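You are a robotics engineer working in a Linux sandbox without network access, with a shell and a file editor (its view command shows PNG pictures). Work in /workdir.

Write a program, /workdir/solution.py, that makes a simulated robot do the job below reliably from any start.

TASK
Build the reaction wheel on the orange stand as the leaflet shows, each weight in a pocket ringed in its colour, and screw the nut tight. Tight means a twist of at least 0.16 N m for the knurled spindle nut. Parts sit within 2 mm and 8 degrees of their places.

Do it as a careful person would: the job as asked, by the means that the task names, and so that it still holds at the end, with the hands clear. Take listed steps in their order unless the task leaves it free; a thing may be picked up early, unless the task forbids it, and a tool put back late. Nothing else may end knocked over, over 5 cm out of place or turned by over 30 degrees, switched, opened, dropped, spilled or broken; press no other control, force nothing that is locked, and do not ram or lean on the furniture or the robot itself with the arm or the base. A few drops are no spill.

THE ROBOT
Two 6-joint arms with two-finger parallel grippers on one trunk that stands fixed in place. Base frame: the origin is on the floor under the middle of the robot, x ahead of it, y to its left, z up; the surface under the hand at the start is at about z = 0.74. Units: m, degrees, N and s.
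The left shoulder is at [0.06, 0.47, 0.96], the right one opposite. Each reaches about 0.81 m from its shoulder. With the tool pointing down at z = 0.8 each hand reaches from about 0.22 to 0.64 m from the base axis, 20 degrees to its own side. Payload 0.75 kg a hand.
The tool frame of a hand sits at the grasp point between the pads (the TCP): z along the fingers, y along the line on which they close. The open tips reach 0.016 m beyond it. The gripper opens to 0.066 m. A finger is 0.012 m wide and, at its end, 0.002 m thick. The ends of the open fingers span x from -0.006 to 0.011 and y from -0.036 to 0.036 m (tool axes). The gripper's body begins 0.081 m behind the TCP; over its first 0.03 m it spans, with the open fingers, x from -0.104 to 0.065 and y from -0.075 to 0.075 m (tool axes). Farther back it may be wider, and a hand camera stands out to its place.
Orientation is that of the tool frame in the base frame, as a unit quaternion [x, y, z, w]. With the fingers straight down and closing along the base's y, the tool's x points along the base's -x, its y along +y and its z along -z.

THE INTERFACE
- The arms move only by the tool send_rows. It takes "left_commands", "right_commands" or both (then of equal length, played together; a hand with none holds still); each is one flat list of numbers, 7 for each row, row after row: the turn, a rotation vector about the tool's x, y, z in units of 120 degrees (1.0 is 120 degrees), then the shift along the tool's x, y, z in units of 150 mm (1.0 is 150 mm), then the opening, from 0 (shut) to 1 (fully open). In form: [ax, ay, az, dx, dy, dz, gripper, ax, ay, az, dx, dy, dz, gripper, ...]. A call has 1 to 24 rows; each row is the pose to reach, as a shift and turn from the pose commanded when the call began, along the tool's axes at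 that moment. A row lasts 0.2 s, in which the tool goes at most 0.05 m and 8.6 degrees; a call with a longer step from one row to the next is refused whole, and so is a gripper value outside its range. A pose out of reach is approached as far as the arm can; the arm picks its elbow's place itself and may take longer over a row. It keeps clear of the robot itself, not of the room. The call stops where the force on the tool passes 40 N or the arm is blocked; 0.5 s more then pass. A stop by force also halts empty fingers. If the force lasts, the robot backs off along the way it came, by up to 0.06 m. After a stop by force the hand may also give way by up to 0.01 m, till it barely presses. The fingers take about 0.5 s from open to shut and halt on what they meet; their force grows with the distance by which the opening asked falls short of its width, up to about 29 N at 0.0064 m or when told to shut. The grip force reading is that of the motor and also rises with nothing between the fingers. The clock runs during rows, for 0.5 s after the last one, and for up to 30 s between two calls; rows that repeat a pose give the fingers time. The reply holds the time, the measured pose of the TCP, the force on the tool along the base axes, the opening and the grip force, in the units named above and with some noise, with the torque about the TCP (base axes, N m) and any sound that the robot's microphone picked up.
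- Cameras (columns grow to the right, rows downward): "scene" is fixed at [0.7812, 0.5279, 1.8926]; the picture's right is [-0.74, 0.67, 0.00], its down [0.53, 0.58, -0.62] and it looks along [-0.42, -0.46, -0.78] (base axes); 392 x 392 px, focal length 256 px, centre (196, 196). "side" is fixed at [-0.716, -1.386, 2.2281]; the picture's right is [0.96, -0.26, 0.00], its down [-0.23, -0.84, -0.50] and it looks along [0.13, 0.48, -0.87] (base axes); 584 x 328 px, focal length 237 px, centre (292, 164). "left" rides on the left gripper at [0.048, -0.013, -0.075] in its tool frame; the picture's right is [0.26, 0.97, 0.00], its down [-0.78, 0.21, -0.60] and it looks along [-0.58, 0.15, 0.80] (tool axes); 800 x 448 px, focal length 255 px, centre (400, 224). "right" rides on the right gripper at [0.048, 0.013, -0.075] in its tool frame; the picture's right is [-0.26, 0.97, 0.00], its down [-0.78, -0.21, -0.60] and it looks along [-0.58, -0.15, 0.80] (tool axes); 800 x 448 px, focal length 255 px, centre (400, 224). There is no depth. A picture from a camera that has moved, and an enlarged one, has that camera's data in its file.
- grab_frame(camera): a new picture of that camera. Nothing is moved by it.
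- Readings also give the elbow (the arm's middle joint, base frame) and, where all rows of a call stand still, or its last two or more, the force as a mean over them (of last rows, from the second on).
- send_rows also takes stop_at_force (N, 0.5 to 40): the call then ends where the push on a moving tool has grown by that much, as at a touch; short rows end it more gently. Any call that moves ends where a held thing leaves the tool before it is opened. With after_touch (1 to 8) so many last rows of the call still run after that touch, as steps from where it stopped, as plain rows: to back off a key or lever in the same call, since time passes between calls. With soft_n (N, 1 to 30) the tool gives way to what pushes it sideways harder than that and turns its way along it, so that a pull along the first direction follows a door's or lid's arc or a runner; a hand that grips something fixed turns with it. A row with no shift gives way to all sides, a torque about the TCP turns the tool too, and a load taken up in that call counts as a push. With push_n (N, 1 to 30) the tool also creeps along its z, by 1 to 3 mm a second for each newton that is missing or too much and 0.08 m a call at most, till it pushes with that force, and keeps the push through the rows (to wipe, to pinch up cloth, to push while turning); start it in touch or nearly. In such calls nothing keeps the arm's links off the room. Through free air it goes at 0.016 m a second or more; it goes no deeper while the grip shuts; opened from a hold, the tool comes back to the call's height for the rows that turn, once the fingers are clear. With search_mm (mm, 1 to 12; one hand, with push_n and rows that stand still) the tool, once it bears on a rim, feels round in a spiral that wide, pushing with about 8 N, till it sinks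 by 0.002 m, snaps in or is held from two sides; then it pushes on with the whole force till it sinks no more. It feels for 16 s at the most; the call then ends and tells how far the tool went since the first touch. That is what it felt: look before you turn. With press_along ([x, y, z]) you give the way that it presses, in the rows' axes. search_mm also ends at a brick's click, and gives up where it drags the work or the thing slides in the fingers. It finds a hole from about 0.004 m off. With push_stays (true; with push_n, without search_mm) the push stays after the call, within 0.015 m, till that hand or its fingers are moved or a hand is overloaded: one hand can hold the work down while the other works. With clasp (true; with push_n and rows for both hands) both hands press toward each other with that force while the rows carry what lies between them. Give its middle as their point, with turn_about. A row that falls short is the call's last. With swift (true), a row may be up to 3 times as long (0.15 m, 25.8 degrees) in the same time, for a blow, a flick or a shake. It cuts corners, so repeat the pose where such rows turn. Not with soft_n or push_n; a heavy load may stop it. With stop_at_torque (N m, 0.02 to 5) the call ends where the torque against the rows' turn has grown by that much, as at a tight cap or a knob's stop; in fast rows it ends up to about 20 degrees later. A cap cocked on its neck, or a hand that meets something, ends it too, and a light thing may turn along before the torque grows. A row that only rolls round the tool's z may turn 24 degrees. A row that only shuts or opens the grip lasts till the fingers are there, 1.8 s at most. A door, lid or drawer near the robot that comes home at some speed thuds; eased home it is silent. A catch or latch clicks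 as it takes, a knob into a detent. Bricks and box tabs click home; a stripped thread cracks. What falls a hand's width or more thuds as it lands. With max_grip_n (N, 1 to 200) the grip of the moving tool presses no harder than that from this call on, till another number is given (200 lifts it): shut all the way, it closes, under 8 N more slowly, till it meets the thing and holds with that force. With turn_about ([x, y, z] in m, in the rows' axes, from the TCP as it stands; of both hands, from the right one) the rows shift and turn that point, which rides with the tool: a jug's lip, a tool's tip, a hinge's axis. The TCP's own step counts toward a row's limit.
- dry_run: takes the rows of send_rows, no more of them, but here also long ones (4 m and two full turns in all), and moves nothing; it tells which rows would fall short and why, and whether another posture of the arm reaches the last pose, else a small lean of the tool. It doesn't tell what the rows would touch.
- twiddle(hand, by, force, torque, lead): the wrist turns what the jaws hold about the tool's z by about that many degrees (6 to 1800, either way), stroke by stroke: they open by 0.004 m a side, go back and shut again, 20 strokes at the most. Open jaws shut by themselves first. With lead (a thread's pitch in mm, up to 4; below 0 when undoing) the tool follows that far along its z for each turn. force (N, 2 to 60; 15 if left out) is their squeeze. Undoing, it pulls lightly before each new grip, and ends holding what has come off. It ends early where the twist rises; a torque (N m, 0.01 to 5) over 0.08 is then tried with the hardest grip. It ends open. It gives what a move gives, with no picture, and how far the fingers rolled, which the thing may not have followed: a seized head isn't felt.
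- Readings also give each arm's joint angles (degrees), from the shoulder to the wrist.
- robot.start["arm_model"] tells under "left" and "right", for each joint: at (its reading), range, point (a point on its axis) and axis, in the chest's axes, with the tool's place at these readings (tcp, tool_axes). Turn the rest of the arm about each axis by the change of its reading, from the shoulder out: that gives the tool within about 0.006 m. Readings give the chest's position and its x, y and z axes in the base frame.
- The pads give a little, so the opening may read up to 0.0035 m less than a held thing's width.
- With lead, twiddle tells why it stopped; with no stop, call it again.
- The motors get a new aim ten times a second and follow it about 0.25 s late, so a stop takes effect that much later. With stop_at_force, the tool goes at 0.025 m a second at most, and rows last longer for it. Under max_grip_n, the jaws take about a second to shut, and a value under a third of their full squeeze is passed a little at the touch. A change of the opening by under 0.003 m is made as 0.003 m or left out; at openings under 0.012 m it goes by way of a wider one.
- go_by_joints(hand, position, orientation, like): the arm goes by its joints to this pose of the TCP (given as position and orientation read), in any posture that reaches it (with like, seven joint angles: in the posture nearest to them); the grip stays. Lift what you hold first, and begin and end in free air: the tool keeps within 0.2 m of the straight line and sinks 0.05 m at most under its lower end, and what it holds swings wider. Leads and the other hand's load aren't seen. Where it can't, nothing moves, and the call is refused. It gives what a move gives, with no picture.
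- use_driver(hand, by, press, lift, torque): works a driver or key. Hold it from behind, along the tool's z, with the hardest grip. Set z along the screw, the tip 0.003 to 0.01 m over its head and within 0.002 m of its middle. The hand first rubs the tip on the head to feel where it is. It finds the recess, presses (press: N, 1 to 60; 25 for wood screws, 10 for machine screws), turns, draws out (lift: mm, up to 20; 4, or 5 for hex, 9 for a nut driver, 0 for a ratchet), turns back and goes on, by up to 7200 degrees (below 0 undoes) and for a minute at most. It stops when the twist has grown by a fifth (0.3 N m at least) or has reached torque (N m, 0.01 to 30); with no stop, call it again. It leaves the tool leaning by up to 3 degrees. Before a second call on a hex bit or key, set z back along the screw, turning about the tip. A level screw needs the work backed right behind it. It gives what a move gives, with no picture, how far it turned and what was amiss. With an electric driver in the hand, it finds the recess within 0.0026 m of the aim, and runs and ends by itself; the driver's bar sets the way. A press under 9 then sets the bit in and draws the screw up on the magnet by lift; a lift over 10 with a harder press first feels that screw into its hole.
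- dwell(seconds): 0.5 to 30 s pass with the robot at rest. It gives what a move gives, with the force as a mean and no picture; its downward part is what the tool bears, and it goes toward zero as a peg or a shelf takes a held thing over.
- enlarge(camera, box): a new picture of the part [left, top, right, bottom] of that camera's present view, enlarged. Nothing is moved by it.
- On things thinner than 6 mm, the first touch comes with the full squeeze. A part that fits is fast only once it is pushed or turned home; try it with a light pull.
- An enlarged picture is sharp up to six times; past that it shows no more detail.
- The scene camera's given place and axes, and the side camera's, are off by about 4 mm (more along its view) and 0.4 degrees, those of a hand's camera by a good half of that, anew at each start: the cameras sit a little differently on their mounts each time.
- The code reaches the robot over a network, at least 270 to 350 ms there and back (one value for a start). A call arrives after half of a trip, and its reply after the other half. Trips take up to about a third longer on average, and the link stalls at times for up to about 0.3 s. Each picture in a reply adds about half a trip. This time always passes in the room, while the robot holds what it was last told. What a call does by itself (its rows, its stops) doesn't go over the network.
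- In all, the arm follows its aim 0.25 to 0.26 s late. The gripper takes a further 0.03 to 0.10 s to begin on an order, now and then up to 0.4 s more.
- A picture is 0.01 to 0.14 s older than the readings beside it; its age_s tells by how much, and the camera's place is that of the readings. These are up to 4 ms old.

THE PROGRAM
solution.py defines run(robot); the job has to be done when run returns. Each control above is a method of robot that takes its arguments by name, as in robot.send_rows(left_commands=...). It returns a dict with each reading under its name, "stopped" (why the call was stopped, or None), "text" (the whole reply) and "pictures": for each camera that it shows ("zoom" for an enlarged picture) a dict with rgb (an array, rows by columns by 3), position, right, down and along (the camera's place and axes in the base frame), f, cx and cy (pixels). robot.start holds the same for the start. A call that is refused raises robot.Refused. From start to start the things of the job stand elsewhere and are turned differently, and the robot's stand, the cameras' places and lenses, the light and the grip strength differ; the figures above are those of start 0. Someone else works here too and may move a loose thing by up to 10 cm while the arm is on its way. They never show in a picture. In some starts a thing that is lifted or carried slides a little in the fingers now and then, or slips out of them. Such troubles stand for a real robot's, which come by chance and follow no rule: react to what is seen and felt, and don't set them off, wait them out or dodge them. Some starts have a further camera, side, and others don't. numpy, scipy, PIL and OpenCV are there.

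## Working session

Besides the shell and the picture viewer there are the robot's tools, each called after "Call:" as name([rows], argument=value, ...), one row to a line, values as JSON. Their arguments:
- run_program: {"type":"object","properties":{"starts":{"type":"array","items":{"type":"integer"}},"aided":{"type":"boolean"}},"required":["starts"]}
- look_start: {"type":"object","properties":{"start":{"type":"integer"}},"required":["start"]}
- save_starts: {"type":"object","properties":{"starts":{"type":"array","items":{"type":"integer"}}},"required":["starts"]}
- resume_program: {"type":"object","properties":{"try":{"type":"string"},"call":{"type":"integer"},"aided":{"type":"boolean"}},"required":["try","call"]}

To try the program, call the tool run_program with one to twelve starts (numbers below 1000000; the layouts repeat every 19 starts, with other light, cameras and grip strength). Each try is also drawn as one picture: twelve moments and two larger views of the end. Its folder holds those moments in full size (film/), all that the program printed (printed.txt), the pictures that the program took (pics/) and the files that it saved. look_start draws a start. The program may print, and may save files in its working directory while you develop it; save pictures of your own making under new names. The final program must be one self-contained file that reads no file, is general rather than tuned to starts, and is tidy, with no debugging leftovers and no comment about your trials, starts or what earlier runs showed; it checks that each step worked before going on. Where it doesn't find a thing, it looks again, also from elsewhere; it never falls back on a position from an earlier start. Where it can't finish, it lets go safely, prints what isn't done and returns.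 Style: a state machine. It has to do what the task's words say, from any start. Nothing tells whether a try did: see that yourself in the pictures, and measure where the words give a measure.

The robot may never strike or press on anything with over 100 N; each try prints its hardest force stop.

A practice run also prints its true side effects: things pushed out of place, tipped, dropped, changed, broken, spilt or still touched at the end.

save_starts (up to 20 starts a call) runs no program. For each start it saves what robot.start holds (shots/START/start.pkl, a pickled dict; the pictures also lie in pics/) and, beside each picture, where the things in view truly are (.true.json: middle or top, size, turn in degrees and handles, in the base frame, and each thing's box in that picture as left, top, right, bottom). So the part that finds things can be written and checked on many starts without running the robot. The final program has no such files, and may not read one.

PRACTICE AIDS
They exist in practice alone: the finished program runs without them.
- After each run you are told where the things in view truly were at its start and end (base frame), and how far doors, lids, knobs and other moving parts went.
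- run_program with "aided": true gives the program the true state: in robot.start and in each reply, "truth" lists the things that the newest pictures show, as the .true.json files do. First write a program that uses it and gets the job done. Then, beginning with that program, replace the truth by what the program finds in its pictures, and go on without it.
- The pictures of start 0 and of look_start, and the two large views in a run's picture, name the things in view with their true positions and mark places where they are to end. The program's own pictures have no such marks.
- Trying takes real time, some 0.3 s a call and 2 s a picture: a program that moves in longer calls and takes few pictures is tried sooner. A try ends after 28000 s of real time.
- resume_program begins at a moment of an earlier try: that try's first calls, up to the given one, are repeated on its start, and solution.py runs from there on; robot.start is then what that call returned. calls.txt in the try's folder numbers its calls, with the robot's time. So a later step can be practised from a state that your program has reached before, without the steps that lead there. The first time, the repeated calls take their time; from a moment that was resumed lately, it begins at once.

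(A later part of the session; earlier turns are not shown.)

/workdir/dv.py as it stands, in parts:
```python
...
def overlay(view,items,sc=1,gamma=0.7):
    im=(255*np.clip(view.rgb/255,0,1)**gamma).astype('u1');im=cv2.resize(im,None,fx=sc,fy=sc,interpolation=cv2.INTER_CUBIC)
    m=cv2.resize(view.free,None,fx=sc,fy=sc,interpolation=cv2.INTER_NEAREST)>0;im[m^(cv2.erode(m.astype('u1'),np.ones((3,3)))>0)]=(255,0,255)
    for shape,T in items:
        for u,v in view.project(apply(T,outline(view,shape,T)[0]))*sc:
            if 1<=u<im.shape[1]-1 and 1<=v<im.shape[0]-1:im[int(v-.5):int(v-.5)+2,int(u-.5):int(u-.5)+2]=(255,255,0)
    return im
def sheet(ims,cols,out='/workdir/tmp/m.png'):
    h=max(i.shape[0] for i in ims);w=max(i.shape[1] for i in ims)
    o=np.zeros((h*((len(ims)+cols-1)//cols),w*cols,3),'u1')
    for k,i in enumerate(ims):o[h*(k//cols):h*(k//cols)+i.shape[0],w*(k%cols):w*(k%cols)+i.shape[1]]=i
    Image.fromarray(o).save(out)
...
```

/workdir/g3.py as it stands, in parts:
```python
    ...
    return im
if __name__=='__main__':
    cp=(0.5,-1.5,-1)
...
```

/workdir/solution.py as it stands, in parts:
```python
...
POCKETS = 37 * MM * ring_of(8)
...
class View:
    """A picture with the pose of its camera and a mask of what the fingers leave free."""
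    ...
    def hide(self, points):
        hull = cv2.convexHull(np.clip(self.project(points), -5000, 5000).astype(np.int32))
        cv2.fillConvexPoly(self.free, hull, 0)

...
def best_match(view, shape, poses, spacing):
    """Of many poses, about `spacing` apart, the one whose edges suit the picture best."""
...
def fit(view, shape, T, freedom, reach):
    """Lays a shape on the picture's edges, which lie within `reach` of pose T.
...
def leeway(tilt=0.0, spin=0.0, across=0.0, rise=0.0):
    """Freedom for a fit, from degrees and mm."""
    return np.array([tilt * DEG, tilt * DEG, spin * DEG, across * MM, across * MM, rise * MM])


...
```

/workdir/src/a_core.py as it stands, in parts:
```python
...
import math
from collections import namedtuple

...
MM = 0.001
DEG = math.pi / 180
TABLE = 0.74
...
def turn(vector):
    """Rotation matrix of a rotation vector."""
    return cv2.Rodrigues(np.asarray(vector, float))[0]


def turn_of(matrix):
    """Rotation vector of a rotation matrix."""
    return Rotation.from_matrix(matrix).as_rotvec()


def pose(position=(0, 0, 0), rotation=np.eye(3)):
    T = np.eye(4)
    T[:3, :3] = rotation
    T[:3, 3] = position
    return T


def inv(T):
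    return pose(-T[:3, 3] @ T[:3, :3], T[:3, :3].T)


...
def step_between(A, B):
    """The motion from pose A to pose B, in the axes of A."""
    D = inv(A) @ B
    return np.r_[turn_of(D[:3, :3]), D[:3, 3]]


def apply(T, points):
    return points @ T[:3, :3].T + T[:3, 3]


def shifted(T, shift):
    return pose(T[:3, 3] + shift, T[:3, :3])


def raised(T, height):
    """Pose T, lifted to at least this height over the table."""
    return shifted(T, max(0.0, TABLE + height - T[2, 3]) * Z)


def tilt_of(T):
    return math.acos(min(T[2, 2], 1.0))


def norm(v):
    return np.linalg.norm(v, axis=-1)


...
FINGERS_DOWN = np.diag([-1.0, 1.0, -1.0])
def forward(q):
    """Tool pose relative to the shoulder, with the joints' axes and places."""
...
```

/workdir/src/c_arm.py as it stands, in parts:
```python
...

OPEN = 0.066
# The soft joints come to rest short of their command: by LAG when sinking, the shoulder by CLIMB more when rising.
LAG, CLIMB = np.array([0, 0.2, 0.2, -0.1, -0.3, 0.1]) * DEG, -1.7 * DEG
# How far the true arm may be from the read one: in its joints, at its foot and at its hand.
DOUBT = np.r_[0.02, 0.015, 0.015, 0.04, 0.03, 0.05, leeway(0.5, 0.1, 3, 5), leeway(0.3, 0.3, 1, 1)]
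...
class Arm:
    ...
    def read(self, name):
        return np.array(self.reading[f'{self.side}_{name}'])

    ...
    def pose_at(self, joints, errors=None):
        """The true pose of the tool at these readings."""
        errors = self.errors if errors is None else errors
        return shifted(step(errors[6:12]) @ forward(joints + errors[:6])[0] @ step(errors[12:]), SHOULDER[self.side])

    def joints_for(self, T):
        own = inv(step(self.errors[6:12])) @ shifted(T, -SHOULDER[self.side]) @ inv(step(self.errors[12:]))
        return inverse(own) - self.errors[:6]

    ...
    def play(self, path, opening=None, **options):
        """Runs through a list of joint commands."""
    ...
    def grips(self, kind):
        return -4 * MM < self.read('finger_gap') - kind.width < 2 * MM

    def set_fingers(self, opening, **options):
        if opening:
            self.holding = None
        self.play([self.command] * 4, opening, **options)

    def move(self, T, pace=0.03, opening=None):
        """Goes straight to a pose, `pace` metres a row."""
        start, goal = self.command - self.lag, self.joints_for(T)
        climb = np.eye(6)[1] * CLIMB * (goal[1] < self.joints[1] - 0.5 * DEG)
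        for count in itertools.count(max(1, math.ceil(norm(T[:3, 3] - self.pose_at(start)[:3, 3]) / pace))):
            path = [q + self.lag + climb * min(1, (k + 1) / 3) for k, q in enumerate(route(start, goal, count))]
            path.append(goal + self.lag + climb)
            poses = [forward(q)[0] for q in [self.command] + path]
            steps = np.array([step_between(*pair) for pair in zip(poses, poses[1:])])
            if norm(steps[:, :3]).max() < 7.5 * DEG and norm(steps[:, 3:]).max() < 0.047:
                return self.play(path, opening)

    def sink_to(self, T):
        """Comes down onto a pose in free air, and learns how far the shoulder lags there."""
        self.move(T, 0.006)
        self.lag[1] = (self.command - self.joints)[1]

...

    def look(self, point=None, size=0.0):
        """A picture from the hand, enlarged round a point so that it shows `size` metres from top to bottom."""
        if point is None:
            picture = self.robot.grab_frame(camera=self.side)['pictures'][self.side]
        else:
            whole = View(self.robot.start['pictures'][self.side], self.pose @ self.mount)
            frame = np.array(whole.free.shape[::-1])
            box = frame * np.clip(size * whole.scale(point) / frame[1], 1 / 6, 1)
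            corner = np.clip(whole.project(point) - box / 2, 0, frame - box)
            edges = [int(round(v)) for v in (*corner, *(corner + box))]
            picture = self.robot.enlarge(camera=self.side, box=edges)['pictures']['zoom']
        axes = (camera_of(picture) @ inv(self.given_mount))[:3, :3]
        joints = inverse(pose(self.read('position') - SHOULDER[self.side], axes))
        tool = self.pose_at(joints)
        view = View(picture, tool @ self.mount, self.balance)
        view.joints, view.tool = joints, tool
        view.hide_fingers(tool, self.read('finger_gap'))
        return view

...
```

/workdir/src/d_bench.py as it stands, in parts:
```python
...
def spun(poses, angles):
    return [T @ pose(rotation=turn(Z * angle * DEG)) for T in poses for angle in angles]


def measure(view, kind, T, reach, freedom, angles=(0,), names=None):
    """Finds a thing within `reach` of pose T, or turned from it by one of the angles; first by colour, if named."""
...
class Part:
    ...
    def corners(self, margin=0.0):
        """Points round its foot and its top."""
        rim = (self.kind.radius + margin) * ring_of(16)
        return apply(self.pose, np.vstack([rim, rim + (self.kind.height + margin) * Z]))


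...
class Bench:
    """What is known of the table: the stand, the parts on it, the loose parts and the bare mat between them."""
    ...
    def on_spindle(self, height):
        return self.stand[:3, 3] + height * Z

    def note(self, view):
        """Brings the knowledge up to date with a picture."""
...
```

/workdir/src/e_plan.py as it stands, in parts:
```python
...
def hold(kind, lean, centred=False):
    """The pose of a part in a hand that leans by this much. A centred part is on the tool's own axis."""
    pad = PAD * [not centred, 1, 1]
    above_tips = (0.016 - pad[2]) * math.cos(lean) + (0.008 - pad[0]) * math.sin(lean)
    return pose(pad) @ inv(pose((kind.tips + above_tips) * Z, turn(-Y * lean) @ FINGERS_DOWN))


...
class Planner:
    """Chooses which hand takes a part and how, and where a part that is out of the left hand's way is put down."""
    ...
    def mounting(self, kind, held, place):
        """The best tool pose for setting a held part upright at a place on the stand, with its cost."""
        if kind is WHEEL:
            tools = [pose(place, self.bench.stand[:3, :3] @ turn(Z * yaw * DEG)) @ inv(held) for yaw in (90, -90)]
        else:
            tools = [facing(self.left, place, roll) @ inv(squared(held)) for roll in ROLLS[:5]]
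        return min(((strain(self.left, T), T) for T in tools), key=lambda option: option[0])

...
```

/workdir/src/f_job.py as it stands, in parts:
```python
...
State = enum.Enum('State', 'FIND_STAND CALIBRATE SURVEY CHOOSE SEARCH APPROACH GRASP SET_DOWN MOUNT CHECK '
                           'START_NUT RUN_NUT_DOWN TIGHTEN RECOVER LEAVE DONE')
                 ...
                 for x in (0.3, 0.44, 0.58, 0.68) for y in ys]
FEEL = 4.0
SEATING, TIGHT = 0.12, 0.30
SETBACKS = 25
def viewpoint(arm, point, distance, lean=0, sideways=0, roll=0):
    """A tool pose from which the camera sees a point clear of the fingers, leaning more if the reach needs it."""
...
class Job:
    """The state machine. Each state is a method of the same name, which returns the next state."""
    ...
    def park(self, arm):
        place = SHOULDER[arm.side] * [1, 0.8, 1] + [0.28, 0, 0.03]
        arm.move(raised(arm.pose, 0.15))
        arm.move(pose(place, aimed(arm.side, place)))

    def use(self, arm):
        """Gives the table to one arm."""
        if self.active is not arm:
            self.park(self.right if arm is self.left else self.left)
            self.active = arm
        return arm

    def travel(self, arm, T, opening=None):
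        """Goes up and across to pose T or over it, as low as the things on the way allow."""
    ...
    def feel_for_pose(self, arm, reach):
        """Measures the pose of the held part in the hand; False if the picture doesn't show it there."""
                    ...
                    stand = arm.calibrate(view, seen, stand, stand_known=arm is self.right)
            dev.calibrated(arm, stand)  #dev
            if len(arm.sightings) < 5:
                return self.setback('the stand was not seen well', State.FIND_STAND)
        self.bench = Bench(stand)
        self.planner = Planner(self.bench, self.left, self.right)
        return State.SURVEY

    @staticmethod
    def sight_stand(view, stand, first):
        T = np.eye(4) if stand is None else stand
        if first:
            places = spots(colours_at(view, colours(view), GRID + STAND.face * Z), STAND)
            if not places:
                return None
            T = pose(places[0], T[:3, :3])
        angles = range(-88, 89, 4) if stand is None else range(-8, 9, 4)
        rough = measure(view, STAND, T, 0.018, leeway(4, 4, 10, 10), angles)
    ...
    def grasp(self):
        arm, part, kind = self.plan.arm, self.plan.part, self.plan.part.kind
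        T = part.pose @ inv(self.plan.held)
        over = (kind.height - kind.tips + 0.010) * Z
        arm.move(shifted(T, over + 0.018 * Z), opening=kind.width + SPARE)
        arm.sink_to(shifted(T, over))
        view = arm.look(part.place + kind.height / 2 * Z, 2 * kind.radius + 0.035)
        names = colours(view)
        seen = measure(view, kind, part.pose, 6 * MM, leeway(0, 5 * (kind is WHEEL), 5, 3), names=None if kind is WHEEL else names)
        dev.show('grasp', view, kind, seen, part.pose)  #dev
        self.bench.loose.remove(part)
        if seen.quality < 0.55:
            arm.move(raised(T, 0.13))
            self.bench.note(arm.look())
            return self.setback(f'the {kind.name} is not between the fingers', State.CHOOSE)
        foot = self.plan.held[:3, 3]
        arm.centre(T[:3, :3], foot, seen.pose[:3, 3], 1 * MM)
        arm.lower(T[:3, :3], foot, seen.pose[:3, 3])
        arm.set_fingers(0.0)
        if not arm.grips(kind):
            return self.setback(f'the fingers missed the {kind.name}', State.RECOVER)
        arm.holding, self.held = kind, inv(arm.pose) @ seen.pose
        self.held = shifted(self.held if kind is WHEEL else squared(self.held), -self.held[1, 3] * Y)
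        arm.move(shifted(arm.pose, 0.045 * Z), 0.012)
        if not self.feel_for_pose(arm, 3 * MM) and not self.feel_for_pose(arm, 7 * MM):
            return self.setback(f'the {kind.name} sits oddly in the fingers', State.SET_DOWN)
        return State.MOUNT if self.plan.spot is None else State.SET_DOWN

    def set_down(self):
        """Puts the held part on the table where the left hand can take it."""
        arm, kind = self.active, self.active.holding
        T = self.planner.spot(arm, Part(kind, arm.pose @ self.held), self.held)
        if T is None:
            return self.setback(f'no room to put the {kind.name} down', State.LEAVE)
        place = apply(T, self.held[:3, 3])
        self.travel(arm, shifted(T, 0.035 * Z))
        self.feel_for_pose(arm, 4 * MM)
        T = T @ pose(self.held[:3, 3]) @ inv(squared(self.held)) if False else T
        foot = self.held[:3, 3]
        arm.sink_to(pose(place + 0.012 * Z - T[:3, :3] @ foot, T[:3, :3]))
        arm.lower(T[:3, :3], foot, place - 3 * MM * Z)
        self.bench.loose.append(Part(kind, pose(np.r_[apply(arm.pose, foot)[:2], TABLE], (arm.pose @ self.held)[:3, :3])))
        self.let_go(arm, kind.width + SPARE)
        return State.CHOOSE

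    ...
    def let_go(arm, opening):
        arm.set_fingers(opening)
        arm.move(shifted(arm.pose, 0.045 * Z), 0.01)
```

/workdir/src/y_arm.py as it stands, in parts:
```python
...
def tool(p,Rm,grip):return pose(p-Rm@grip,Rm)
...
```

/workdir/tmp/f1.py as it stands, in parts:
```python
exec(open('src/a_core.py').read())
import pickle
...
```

```bash
cd /workdir; python3 - <<'E'
s=open('src/c_arm.py').read()
a=s.index('    def sink_to');b=s.index('    def look(self')
s=s[:a]+s[b:]
s+='''

class Servo:
    """Fine motion of one point of the tool. It begins by sinking onto pose T in free air, to learn the lag there."""

    def __init__(self, arm, T, point):
        arm.move(T, 0.006)
        arm.lag[1] = (arm.command - arm.joints)[1]
        self.arm, self.axes, self.point = arm, T[:3, :3], point
        self.level, self.free_pushes = self.place[2], [arm.push]

    @property
    def place(self):
        return apply(self.arm.pose, self.point)

    @property
    def load(self):
        """The force with which the point bears on something."""
        return self.arm.push - np.median(self.free_pushes)

    def nudge(self, target, sink=0.0, gain=0.0, sweep=0.0, wiggle=0.0):
        """One small step toward the vertical through a target, with the shoulder commanded lower by `sink`.

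        The other joints learn their lag by `gain`. The wrist then swings the point through a spiral of
        radius `sweep`, and rolls to and fro by `wiggle`.
        """
        arm, joints, height = self.arm, self.arm.joints, self.place[2]
        self.level -= sink
        now, soon, low = (arm.joints_for(pose(np.r_[target[:2], z] - self.axes @ self.point, self.axes))
                          for z in (height, height - np.clip(sink, 0, MM), self.level))
        others = np.arange(6) != 1
        arm.lag[others] += gain * (now - joints)[others]
        path = [np.where(others, soon, low) + arm.lag]
        if sweep or wiggle:
            T, pivots, places = forward(joints)
            wrist = np.zeros((6, 2))
            wrist[3:5] = np.linalg.inv(np.cross(pivots[3:5], apply(T, self.point) - places[3:5]).T[:2])
            for phase in np.arange(1, 17) / 16 * math.pi:
                swing = sweep * math.sin(phase) * np.array([math.cos(5 * phase), math.sin(5 * phase)])
                path.append(path[0] + wrist @ swing + ROLL * wiggle * math.sin(2 * phase))
        arm.play(path)
        dev.step(self, target, sink, gain, sweep)  #dev

    def centre(self, target, tolerance):
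        """Brings the point straight over a target, in free air."""
        for _ in range(6):
            if norm((self.place - target)[:2]) < tolerance:
                break
            self.nudge(target, gain=0.5)

    def lower(self, target):
        """Lowers the point onto a target, or till something bears it."""
        for _ in range(30):
            above = self.place[2] - target[2]
            if above < 0.8 * MM or self.load > 3.5:
                break
            self.nudge(target, np.clip(0.7 * above, 1 * MM, 3.5 * MM), gain=0.4 * (self.load < 2))
            if self.load < 2.5:
                self.free_pushes.append(self.arm.push)

    def press(self, target, **options):
        """One step down, or up, toward bearing lightly on whatever is below."""
        self.nudge(target, np.clip(0.7 * MM * (FEEL - self.load), -2 * MM, 3 * MM), **options)
'''
s=s.replace('''OPEN = 0.066
''','''OPEN = 0.066
FEEL = 4.0
PITCH, ROLL = np.eye(6)[[1, 5]]
''').replace("climb = np.eye(6)[1] * CLIMB","climb = PITCH * CLIMB")
open('src/c_arm.py','w').write(s)

s=open('src/f_job.py').read()
s=s.replace("FEEL = 4.0\n","")
s=s.replace('''        arm.sink_to(shifted(T, over))
''','''        servo = Servo(arm, shifted(T, over), self.plan.held[:3, 3])
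''').replace('''        foot = self.plan.held[:3, 3]
        arm.centre(T[:3, :3], foot, seen.pose[:3, 3], 1 * MM)
        arm.lower(T[:3, :3], foot, seen.pose[:3, 3])
''','''        servo.centre(seen.pose[:3, 3], 1.2 * MM)
        servo.lower(seen.pose[:3, 3])
''')
a=s.index("        T = T @ pose(self.held[:3, 3])");b=s.index("    @staticmethod\n    def let_go")
s=s[:a]+'''        rotation = upright(T @ self.held)[:3, :3]
        servo = Servo(arm, pose(place + 0.012 * Z, rotation) @ inv(self.held), self.held[:3, 3])
        servo.lower(place - 3 * MM * Z)
        self.bench.loose.append(Part(kind, pose(np.r_[servo.place[:2], TABLE], rotation)))
        self.let_go(arm, kind.width + SPARE)
        return State.CHOOSE

'''+s[b:]
s+='''
    # ------------------------------------------------------------ states: building

    def seat(self, kind):
        """Where the foot of a part belongs, and the height at which it first meets the stand."""
        if kind.shape is weight_edges:
            self.pocket = next(k for k in self.empty_pockets if RINGS[k] == kind.colour)
            return apply(self.wheel.pose, POCKETS[self.pocket] + POCKET_FLOOR * Z), self.wheel.place[2] + WHEEL.face
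        return self.bench.on_spindle(SEAT[kind.name]), TABLE + TIP

    def mount(self):
        """Brings the held part over its place, checks how it sits in the fingers, and feeds it in."""
        arm, kind = self.left, self.left.holding
        seat, mouth = self.seat(kind)
        hover = np.r_[seat[:2], mouth + 0.011]
        cost, T = self.planner.mounting(kind, self.held, hover)
        if cost == math.inf:
            return self.setback(f'the {kind.name} has turned too far in the fingers', State.SET_DOWN)
        self.travel(arm, shifted(T, 0.022 * Z))
        servo, before = Servo(arm, T, self.held[:3, 3]), self.held
        self.feel_for_pose(arm, 2 * MM)
        self.held = before
        servo.centre(seat, 0.8 * MM)
        servo.lower(np.r_[seat[:2], mouth + 3.5 * MM])
        servo.centre(seat, 0.45 * MM)
        if kind is NUT:
            self.servo = servo
            return State.START_NUT
        if not self.feed(servo, kind, seat, mouth):
            arm.move(shifted(arm.pose, (mouth + 0.03 - servo.place[2]) * Z), 0.008)
            self.feel_for_pose(arm, 7 * MM)
            return self.setback(f'the {kind.name} did not go in', State.MOUNT)
        self.let_go(arm, kind.width + 8 * MM)
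        return State.CHECK

    @staticmethod
    def feed(servo, kind, seat, mouth):
        """Lowers a part to its seat under a light push, feeling round wherever it hangs. True if it got there."""
        target, lowest, stalls = seat, servo.place[2], 0
        for _ in range(70):
            place = servo.place
            if place[2] < lowest - 1.5 * MM:
                lowest, stalls = place[2], 0
                if place[2] < mouth - 3 * MM:
                    target = place if target is seat else target
            elif servo.load > 2.5:
                stalls += 1
            if place[2] - seat[2] < (2.5 * MM if servo.load > 2.5 else -1.5 * MM):
                return True
            if stalls > 8:
                break
            inside = target is not seat
            sweep = min(0.5 * MM * stalls, 1.5 * MM if inside else 3 * MM) * (stalls > 1)
            wiggle = 3 * DEG * stalls * (kind is WHEEL and inside)
            servo.press(target, gain=0.2 * (inside and servo.load < 2), sweep=sweep, wiggle=wiggle)
        return False

    def look_at_stand(self):
        """A close picture of the assembly from over the spindle, with what is known to stand on it masked."""
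        arm, middle = self.use(self.left), self.bench.on_spindle(0.066)
        self.travel(arm, viewpoint(arm, middle, 0.085, lean=5), OPEN)
        return arm.look(middle, 0.125)

    def find_wheel(self, view, T, angles):
        """The mounted wheel in a picture, or None."""
        clear = copy.copy(view)
        clear.free = view.free.copy()
        hub = Part(SPACER, pose(self.bench.on_spindle(0.067)))
        for part in [hub] + self.bench.mounted[2:]:
            clear.hide(part.corners(1 * MM))
        seen = measure(clear, WHEEL, T, 1.5 * MM, leeway(0.2, 5, 2, 3), angles)
        dev.show('wheel', clear, WHEEL, seen, T)  #dev
        return seen if seen.quality > 0.55 else None

    def check(self):
        """Looks whether the part that was let go last sits in its place."""
        kind = self.plan.part.kind
        view = self.look_at_stand()
        if kind.shape is weight_edges:
            seen = self.find_wheel(view, self.wheel.pose, range(-12, 13, 2))
            if seen is None:
                return self.setback('the wheel is not to be seen', State.CHECK)
            self.wheel.pose = upright(seen.pose)
        seat, mouth = self.seat(kind)
        rotation = self.bench.stand[:3, :3] @ turn(Z * 90 * DEG)
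        heights = np.arange(-2 * MM, mouth - seat[2] + 2 * MM, MM)
        poses = spun([pose(seat + height * Z, rotation) for height in heights], range(-14, 15, 2) if kind is WHEEL else (0,))
        shape = cap_edges if kind.shape is weight_edges else kind.shape
        freedom = leeway(1, 5, 2, 3) if kind is WHEEL else leeway(3, 0, 1, 1)
        seen = fit(view, shape, best_match(view, shape, poses, MM), freedom, 1.5 * MM)
        dev.show('check', view, kind._replace(shape=shape), seen, pose(seat, rotation))  #dev
        if seen.quality < 0.55:
            return self.setback(f'the {kind.name} is not on the stand', State.RECOVER)
        part = Part(kind, upright(seen.pose))
        if norm(part.place - seat) > 2.5 * MM or tilt_of(seen.pose) > 6 * DEG:
            self.bench.loose.append(part)
            return self.setback(f'the {kind.name} is not down in its place', State.CHOOSE)
        self.bench.mounted.append(part)
        if kind is WHEEL:
            self.wheel = part
        elif kind.shape is weight_edges:
            self.empty_pockets.remove(self.pocket)
        return State.CHOOSE

    # ------------------------------------------------------------ states: the nut

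    def roll(self, angle, **options):
        """Turns the left hand about its own axis; returns the torque against it."""
        arm, count = self.left, math.ceil(abs(angle) / (20 * DEG))
        arm.play([arm.command + ROLL * angle * k / count for k in range(1, count + 1)], **options)
        dev.roll(arm)  #dev
        return arm.read('wrist_torque')[2]

    def regrip(self, height, roll, force):
        """Takes the nut anew, with the hand rolled back to an angle and centred on the spindle."""
        arm, servo = self.left, self.servo
        arm.set_fingers(NUT.width + 10 * MM)
        self.roll(roll - arm.joints[5])
        servo.point = hold(NUT, 0.0, centred=True)[:3, 3]
        servo.axes = (upright(arm.pose @ pose(rotation=FINGERS_DOWN)) @ pose(rotation=FINGERS_DOWN))[:3, :3]
        servo.level += np.clip(TABLE + height - servo.place[2], -2 * MM, 2 * MM)
        servo.nudge(self.bench.on_spindle(0))
        servo.centre(self.bench.on_spindle(0), 0.6 * MM)
        arm.set_fingers(0.0, max_grip_n=force)
        return arm.grips(NUT)

    def start_nut(self):
        """Sets the nut on the spindle, gives it a first turn, and tries with a light pull whether the thread took."""
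        arm, servo, tip = self.left, self.servo, self.bench.on_spindle(TIP)
        for _ in range(10):
            servo.press(tip)
            if servo.load > 2.5:
                break
        servo.press(tip, sweep=1 * MM)
        self.roll(150 * DEG - arm.joints[5])
        resting, height = arm.command, servo.place[2]
        arm.play([resting - PITCH * k * DEG for k in (1, 2, 2.8)])
        dev.step(servo, tip, 0, 0, 0)  #dev
        if servo.place[2] > height + 3.5 * MM:
            arm.move(shifted(arm.pose, 0.025 * Z), 0.008)
            self.feel_for_pose(arm, 7 * MM)
            return self.setback('the nut did not take the thread', State.MOUNT)
        arm.play([resting] * 2)
        return State.RUN_NUT_DOWN

    def run_nut_down(self):
        """Turns the nut stroke by stroke with a light grip, till it meets the disc."""
        for stroke in range(8):
            if not self.regrip(max(TIP - stroke * MM, SEAT['nut']), -150 * DEG, 10):
                return self.setback('the nut is not on the spindle', State.RECOVER)
            if any(self.roll(30 * DEG) > SEATING for _ in range(10)):
                return State.TIGHTEN
        return self.setback('the nut turns without end', State.LEAVE)

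    def tighten(self):
        """Turns the nut in small steps with the full grip, till the torque is well over what is asked."""
        for _ in range(3):
            self.regrip(SEAT['nut'], -30 * DEG, 200)
            dev.nut(self)  #dev
            if any(self.roll(1.5 * DEG) > TIGHT for _ in range(40)):
                self.tight = True
                break
        dev.nut(self)  #dev
        self.let_go(self.left, NUT.width + 10 * MM)
        return State.LEAVE

    # ------------------------------------------------------------ states: trouble, and the end

    def recover(self):
        """Lifts the hand clear after a mishap, and looks at where it happened."""
        arm = self.active
        if arm.holding and arm.grips(arm.holding):
            arm.move(shifted(arm.pose, 0.04 * Z), 0.01)
            return State.SET_DOWN
        dev.lost(self)  #dev
        arm.set_fingers(max(arm.read('finger_gap') + 8 * MM, 0.02), max_grip_n=200)
        arm.move(raised(arm.pose, 0.15), 0.015)
        arm.set_fingers(OPEN)
        if self.bench is None:
            return State.FIND_STAND
        self.bench.note(arm.look())
        return State.CHOOSE

    def leave(self):
        """Lets go of anything still held, close over the table, and takes both hands away."""
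        for arm in self.arms.values():
            if arm.holding:
                servo = Servo(arm, arm.pose, self.held[:3, 3])
                servo.lower(np.r_[servo.place[:2], TABLE])
                self.let_go(arm, arm.holding.width + SPARE)
            self.park(arm)
        return State.DONE


def run(robot):
    dev.run(Job(robot))  #dev
    return  #dev
    Job(robot).run()
'''
open('src/f_job.py','w').write(s)
s=open('src/a_core.py').read()
s=s.replace('''def tilt_of(T)''','''def upright(T):
    """Pose T, turned the shortest way until its z points up."""
    return pose(T[:3, 3], Rotation.align_vectors([Z], [T[:3, 2]])[0].as_matrix() @ T[:3, :3])


def tilt_of(T)''').replace("import namedtuple","import Counter, namedtuple")
open('src/a_core.py','w').write(s)
E
cat > src/z_dev.py <<'E'


import pickle, time, traceback
np.set_printoptions(precision=1, suppress=True, linewidth=200)
class Dev:
    def __init__(s):
        s.out=open('log.txt','w');s.fits=[];s.job=None;s.t0=time.time();s.calls=0;s.npic=0;s.truth=None;s.snaps={}
    def p(s,*a):print(*a,file=s.out,flush=True)
    def run(s,job):
        s.job=job;r=job.robot
        for name in ('send_rows','grab_frame','enlarge'):
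            def wrapped(*a,_f=getattr(r,name),_n=name,**k):
                s.calls+=1;out=_f(*a,**k)
                if _n!='send_rows':s.npic+=1;s.truth=out.get('truth')
                extra=[l for l in out['text'].split('\n') if not l.startswith(('right','left','chest','time')) and _n=='send_rows']
                if out['stopped'] or len(extra)>0:s.p('  !!',s.calls,out['stopped'],extra)
                return out
            setattr(r,name,wrapped)
        sb=job.setback
        def setback(reason,state):s.p('SETBACK',s.calls,reason);return sb(reason,state)
        job.setback=setback
        try:job.run()
        except StopIteration:pass
        except Exception:s.p(traceback.format_exc());print(traceback.format_exc()[-900:])
        pickle.dump(s.fits,open('fits.pkl','wb'));pickle.dump(s.snaps,open('snaps.pkl','wb'))
        print('real %.0f s, cpu %.0f s, %d calls, %d pictures'%(time.time()-s.t0,time.process_time(),s.calls,s.npic))
    def pack(s,job):
        def kd(k):return k.name if k else None
        def part(p):return (p.kind.name,p.pose.copy())
        b=job.bench
        d=dict(arms={k:{n:copy.deepcopy(getattr(a,n)) for n in ('reading','given_mount','mount','balance','errors','lag','command','opening')}|dict(holding=kd(a.holding)) for k,a in job.arms.items()},
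               active=job.active.side,stand=b.stand,bare=np.packbits(b.bare),mounted=[part(p) for p in b.mounted],loose=[part(p) for p in b.loose],
               empty=list(job.empty_pockets),held=job.held,plan=job.plan and (job.plan.arm.side,part(job.plan.part),job.plan.held,job.plan.spot))
        for a in d['arms'].values():a['reading']={k:v for k,v in a['reading'].items() if k.startswith(('left','right'))}
        return d
    def begin(s,job,state):
        if RESUME is None:return state
        name,d=pickle.loads(RESUME);K={k.name:k for k in KINDS};part=lambda t:Part(K[t[0]],t[1])
        for k,a in d['arms'].items():
            for n,v in a.items():setattr(job.arms[k],n,K.get(v) if n=='holding' else v)
        job.active=job.arms[d['active']];b=job.bench=Bench(d['stand']);b.bare=np.unpackbits(d['bare'])[:b.bare.size].reshape(b.bare.shape)>0
        b.clutter=1.8*CELL*cv2.distanceTransform((~b.bare).astype(np.uint8),cv2.DIST_L2,3)
        b.mounted=[part(t) for t in d['mounted']];b.loose=[part(t) for t in d['loose']];job.empty_pockets=d['empty'];job.held=d['held']
        job.wheel=b.mounted[1] if len(b.mounted)>1 else None;job.planner=Planner(b,job.left,job.right)
        if d['plan']:
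            pp=part(d['plan'][1]);pp=next((q for q in b.loose if norm(q.place-pp.place)<1e-3),pp);job.plan=Plan(0,job.arms[d['plan'][0]],pp,*d['plan'][2:])
        return State[name]
    def state(s,job,state):
        s.p('==',state.name,'call',s.calls,'t%.0f'%job.left.reading['time'] if 'time' in job.left.reading else '')
        if job.bench:s.snaps[s.calls]=(state.name,s.pack(job))
        if STOP(job,state):raise StopIteration
    def world(s):
        return pose([0.49203,0.11,TABLE])@inv(s.job.bench.stand) if s.job.bench else np.eye(4)
    def step(s,sv,target,sink,gain,sweep):
        a=sv.arm;d=(sv.place-target)/MM
        s.p('    %d d %5.1f %5.1f z %5.1f (%5.1f) lvl %5.1f load %4.1f sink %.1f g %.1f sw %.1f'%(s.calls,d[0],d[1],(sv.place[2]-TABLE)/MM,d[2],(sv.level-TABLE)/MM,sv.load,sink/MM,gain,sweep/MM),'rot',turn_of(a.pose[:3,:3]@sv.axes.T)/DEG,'F',a.read('ft_force'))
    def keep(s,tag,view,kind,seen):
        s.fits.append(dict(tag=tag,call=s.calls,npic=s.npic,f=view.f,middle=view.middle,camera=view.camera,tool=view.tool,free=np.packbits(view.free>0),shape=kind.shape.__name__,kind=kind.name,pose=seen.pose,quality=seen.quality,balance=s.job.active.balance,truth=s.truth,world=s.world()))
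    def show(s,tag,view,kind,seen,expected=None):
        s.keep(tag,view,kind,seen)
        if expected is not None:s.p('  #%d'%(len(s.fits)-1),tag,kind.name,'q %.2f seen %.2f'%(seen.quality,seen.seen),'off',(seen.pose[:3,3]-expected[:3,3])/MM,turn_of(seen.pose[:3,:3]@expected[:3,:3].T)/DEG)
    def held(s,job,view,kind,seen):
        s.keep('held',view,kind,seen);h=inv(view.tool)@seen.pose
        s.p('  #%d'%(len(s.fits)-1),'held',kind.name,'q %.2f seen %.2f'%(seen.quality,seen.seen),'foot',h[:3,3]/MM,'change',(h[:3,3]-job.held[:3,3])/MM,turn_of(h[:3,:3]@job.held[:3,:3].T)/DEG,'gap',job.active.read('finger_gap'),job.active.read('grip_force'))
    def calibrated(s,a,stand):
        r=np.array([step_between(stand,a.pose_at(j)@seen) for j,seen,w in a.sightings]).reshape(-1,6)
        s.p('  cal',a.side,len(r),'q',np.array([f['quality']*100 for f in s.fits[-8:]]),a.errors[:9]/DEG,a.errors[9:12]/MM,'mount',(a.mount-a.given_mount)[:3,3]/MM,'rms %.2f deg %.2f mm'%(r[:,:3].std()/DEG,r[:,3:].std()/MM),None if stand is None else stand[:3,3]/MM)
    def bench(s,job):
        s.p('  bench',[(p.kind.name[:5],*(apply(s.world(),p.place)[:2]/MM).round().astype(int).tolist()) for p in job.bench.loose])
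    def plan(s,p):
        T=p.part.pose@inv(p.held)
        s.p('  plan',p.arm.side,p.part.kind.name,apply(s.world(),p.part.place)/MM,'cost %.1f lean %.0f'%(p.cost,math.acos(min(1,-T[2,2]))/DEG),'joints',p.arm.joints_for(T)/DEG,None if p.spot is None else apply(s.world()@p.spot,p.held[:3,3])/MM)
    def roll(s,a):s.p('    %d roll %.1f lag %.2f'%(s.calls,a.joints[5]/DEG,(a.command-a.joints)[5]/DEG),'tq',a.read('wrist_torque').tolist(),'foot',(apply(a.pose,s.job.servo.point)-s.job.bench.on_spindle(0))/MM,'F',a.read('ft_force'),a.read('finger_gap'),a.read('grip_force'))
    def nut(s,job):
        if s.truth is not None:s.p('  nut',[(t['yaw'],t['foot_top_z']) for t in job.robot.grab_frame(camera='left')['truth'] if 'nut' in t['name']])
    def lost(s,job):s.p('  lost at',apply(s.world(),job.active.pose[:3,3])/MM,job.active.read('finger_gap'))
dev=Dev()
E
cat > build.py <<'E'
# build.py [final] | build.py dev [stop-expression] [run-folder call]
import sys,pickle,re
src=''.join(open(f'/workdir/src/{f}.py').read() for f in ('a_core','b_vision','c_arm','d_bench','e_plan','f_job'))
if sys.argv[1]=='final':
    src=''.join(l for l in src.splitlines(True) if not l.rstrip().endswith('#dev'))
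else:
    stop=sys.argv[2] if len(sys.argv)>2 else 'False';res=None
    if len(sys.argv)>3:res=pickle.dumps(pickle.load(open(f'/workdir/runs/{sys.argv[3]}/snaps.pkl','rb'))[int(sys.argv[4])])
    src+=f'\nSTOP=lambda job,state:{stop}\nRESUME={res!r}\n'+open('/workdir/src/z_dev.py').read()
open('/workdir/solution.py','w').write(src);compile(src,'solution.py','exec');print(len(src.splitlines()),'lines')
E
cat > fv.py <<'E'
# fv.py run cols scale idx... : overlays of logged fits
exec(open('/workdir/dv.py').read())
import glob,re
def load(run):
    F=pickle.load(open(f'/workdir/runs/{run}/fits.pkl','rb'));files=sorted([f for f in glob.glob(f'/workdir/runs/{run}/pics/*.png') if not f.split('/')[-1].startswith('000')],key=lambda f:int(f.split('/')[-1].split('_')[0]))
    for e in F:e['file']=files[e['npic']-1] if e['npic']<=len(files) else None
    return F
def view(e):
    v=View(dict(rgb=np.array(Image.open(e['file']).convert('RGB')),f=e['f'],cx=e['middle'][0],cy=e['middle'][1]),e['camera'],e['balance']);v.tool=e['tool']
    v.free=np.unpackbits(e['free'])[:v.free.size].reshape(v.free.shape).astype('f');return v
if __name__=='__main__' and len(sys.argv)>4:
    F=load(sys.argv[1]);ims=[];sc=float(sys.argv[3])
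    for i in map(int,sys.argv[4:]):
        e=F[i];im=overlay(view(e),[(globals()[e['shape']],e['pose'])])[:,150:650].copy();im=cv2.resize(im,None,fx=sc,fy=sc,interpolation=cv2.INTER_AREA);cv2.putText(im,f"{i} {e['tag']} {e['quality']:.2f}",(4,14),0,0.5,(255,255,255),1);ims.append(im)
    sheet(ims,int(sys.argv[2]))
E
python3 build.py dev
```

```text
1429 lines
```

Call:
run_program(starts=[0], aided=true)

```text
start 0: the program ran to its end; ended at 180 s after 117 calls; force stops 0; side effects: none; picture: runs/018_start0/film.png
truly, at the start (base frame, m): spacer ring middle [0.4, 0.207, 0.745], turned -93.0 degrees; pocketed reaction wheel middle [0.555, 0.369, 0.751], turned -61.0 degrees; brass rim weight middle [0.371, -0.063, 0.75], turned -86.0 degrees; steel rim weight middle [0.369, 0.055, 0.75], turned -113.0 degrees; aluminium rim weight middle [0.327, -0.113, 0.75], turned -63.0 degrees; steel rim weight middle [0.552, -0.109, 0.75], turned -74.0 degrees; brass rim weight middle [0.382, -0.005, 0.75], turned -55.0 degrees; steel rim weight middle [0.397, -0.145, 0.75], turned -106.0 degrees; steel rim weight middle [0.497, -0.061, 0.75], turned -85.0 degrees; clamp disc middle [0.589, -0.025, 0.746], turned -84.0 degrees; knurled spindle nut middle [0.513, 0.229, 0.747], turned -57.0 degrees
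truly, at the end (base frame, m): spacer ring middle [0.493, 0.11, 0.789], turned -95.0 degrees; pocketed reaction wheel middle [0.555, 0.369, 0.751], turned -61.0 degrees; brass rim weight middle [0.371, -0.063, 0.75], turned -86.0 degrees; steel rim weight middle [0.369, 0.055, 0.75], turned -113.0 degrees; aluminium rim weight middle [0.327, -0.113, 0.75], turned -63.0 degrees; brass rim weight middle [0.382, -0.005, 0.75], turned -55.0 degrees; aluminium rim weight middle [0.573, 0.045, 0.75], turned -112.0 degrees; clamp disc middle [0.589, -0.025, 0.746], turned -84.0 degrees; knurled spindle nut middle [0.513, 0.229, 0.747], turned -57.0 degrees; leaflet middle [0.773, 0.233, 0.873], turned -95.0 degrees
Traceback (most recent call last):
  File "solution.py", line 1374, in run
    try:job.run()
        ~~~~~~~^^
  File "solution.py", line 918, in run
    state = getattr(self, state.name.lower())()
  File "solution.py", line 1083, in choose
    if part not in parts and not planner.direct(part, True) and not planner.relay(part, True)]
                                                                    ~~~~~~~~~~~~~^^^^^^^^^^^^
TypeError: Planner.relay() takes 2 positional arguments but 3 were given

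real 121 s, cpu 9 s, 117 calls, 31 pictures
```

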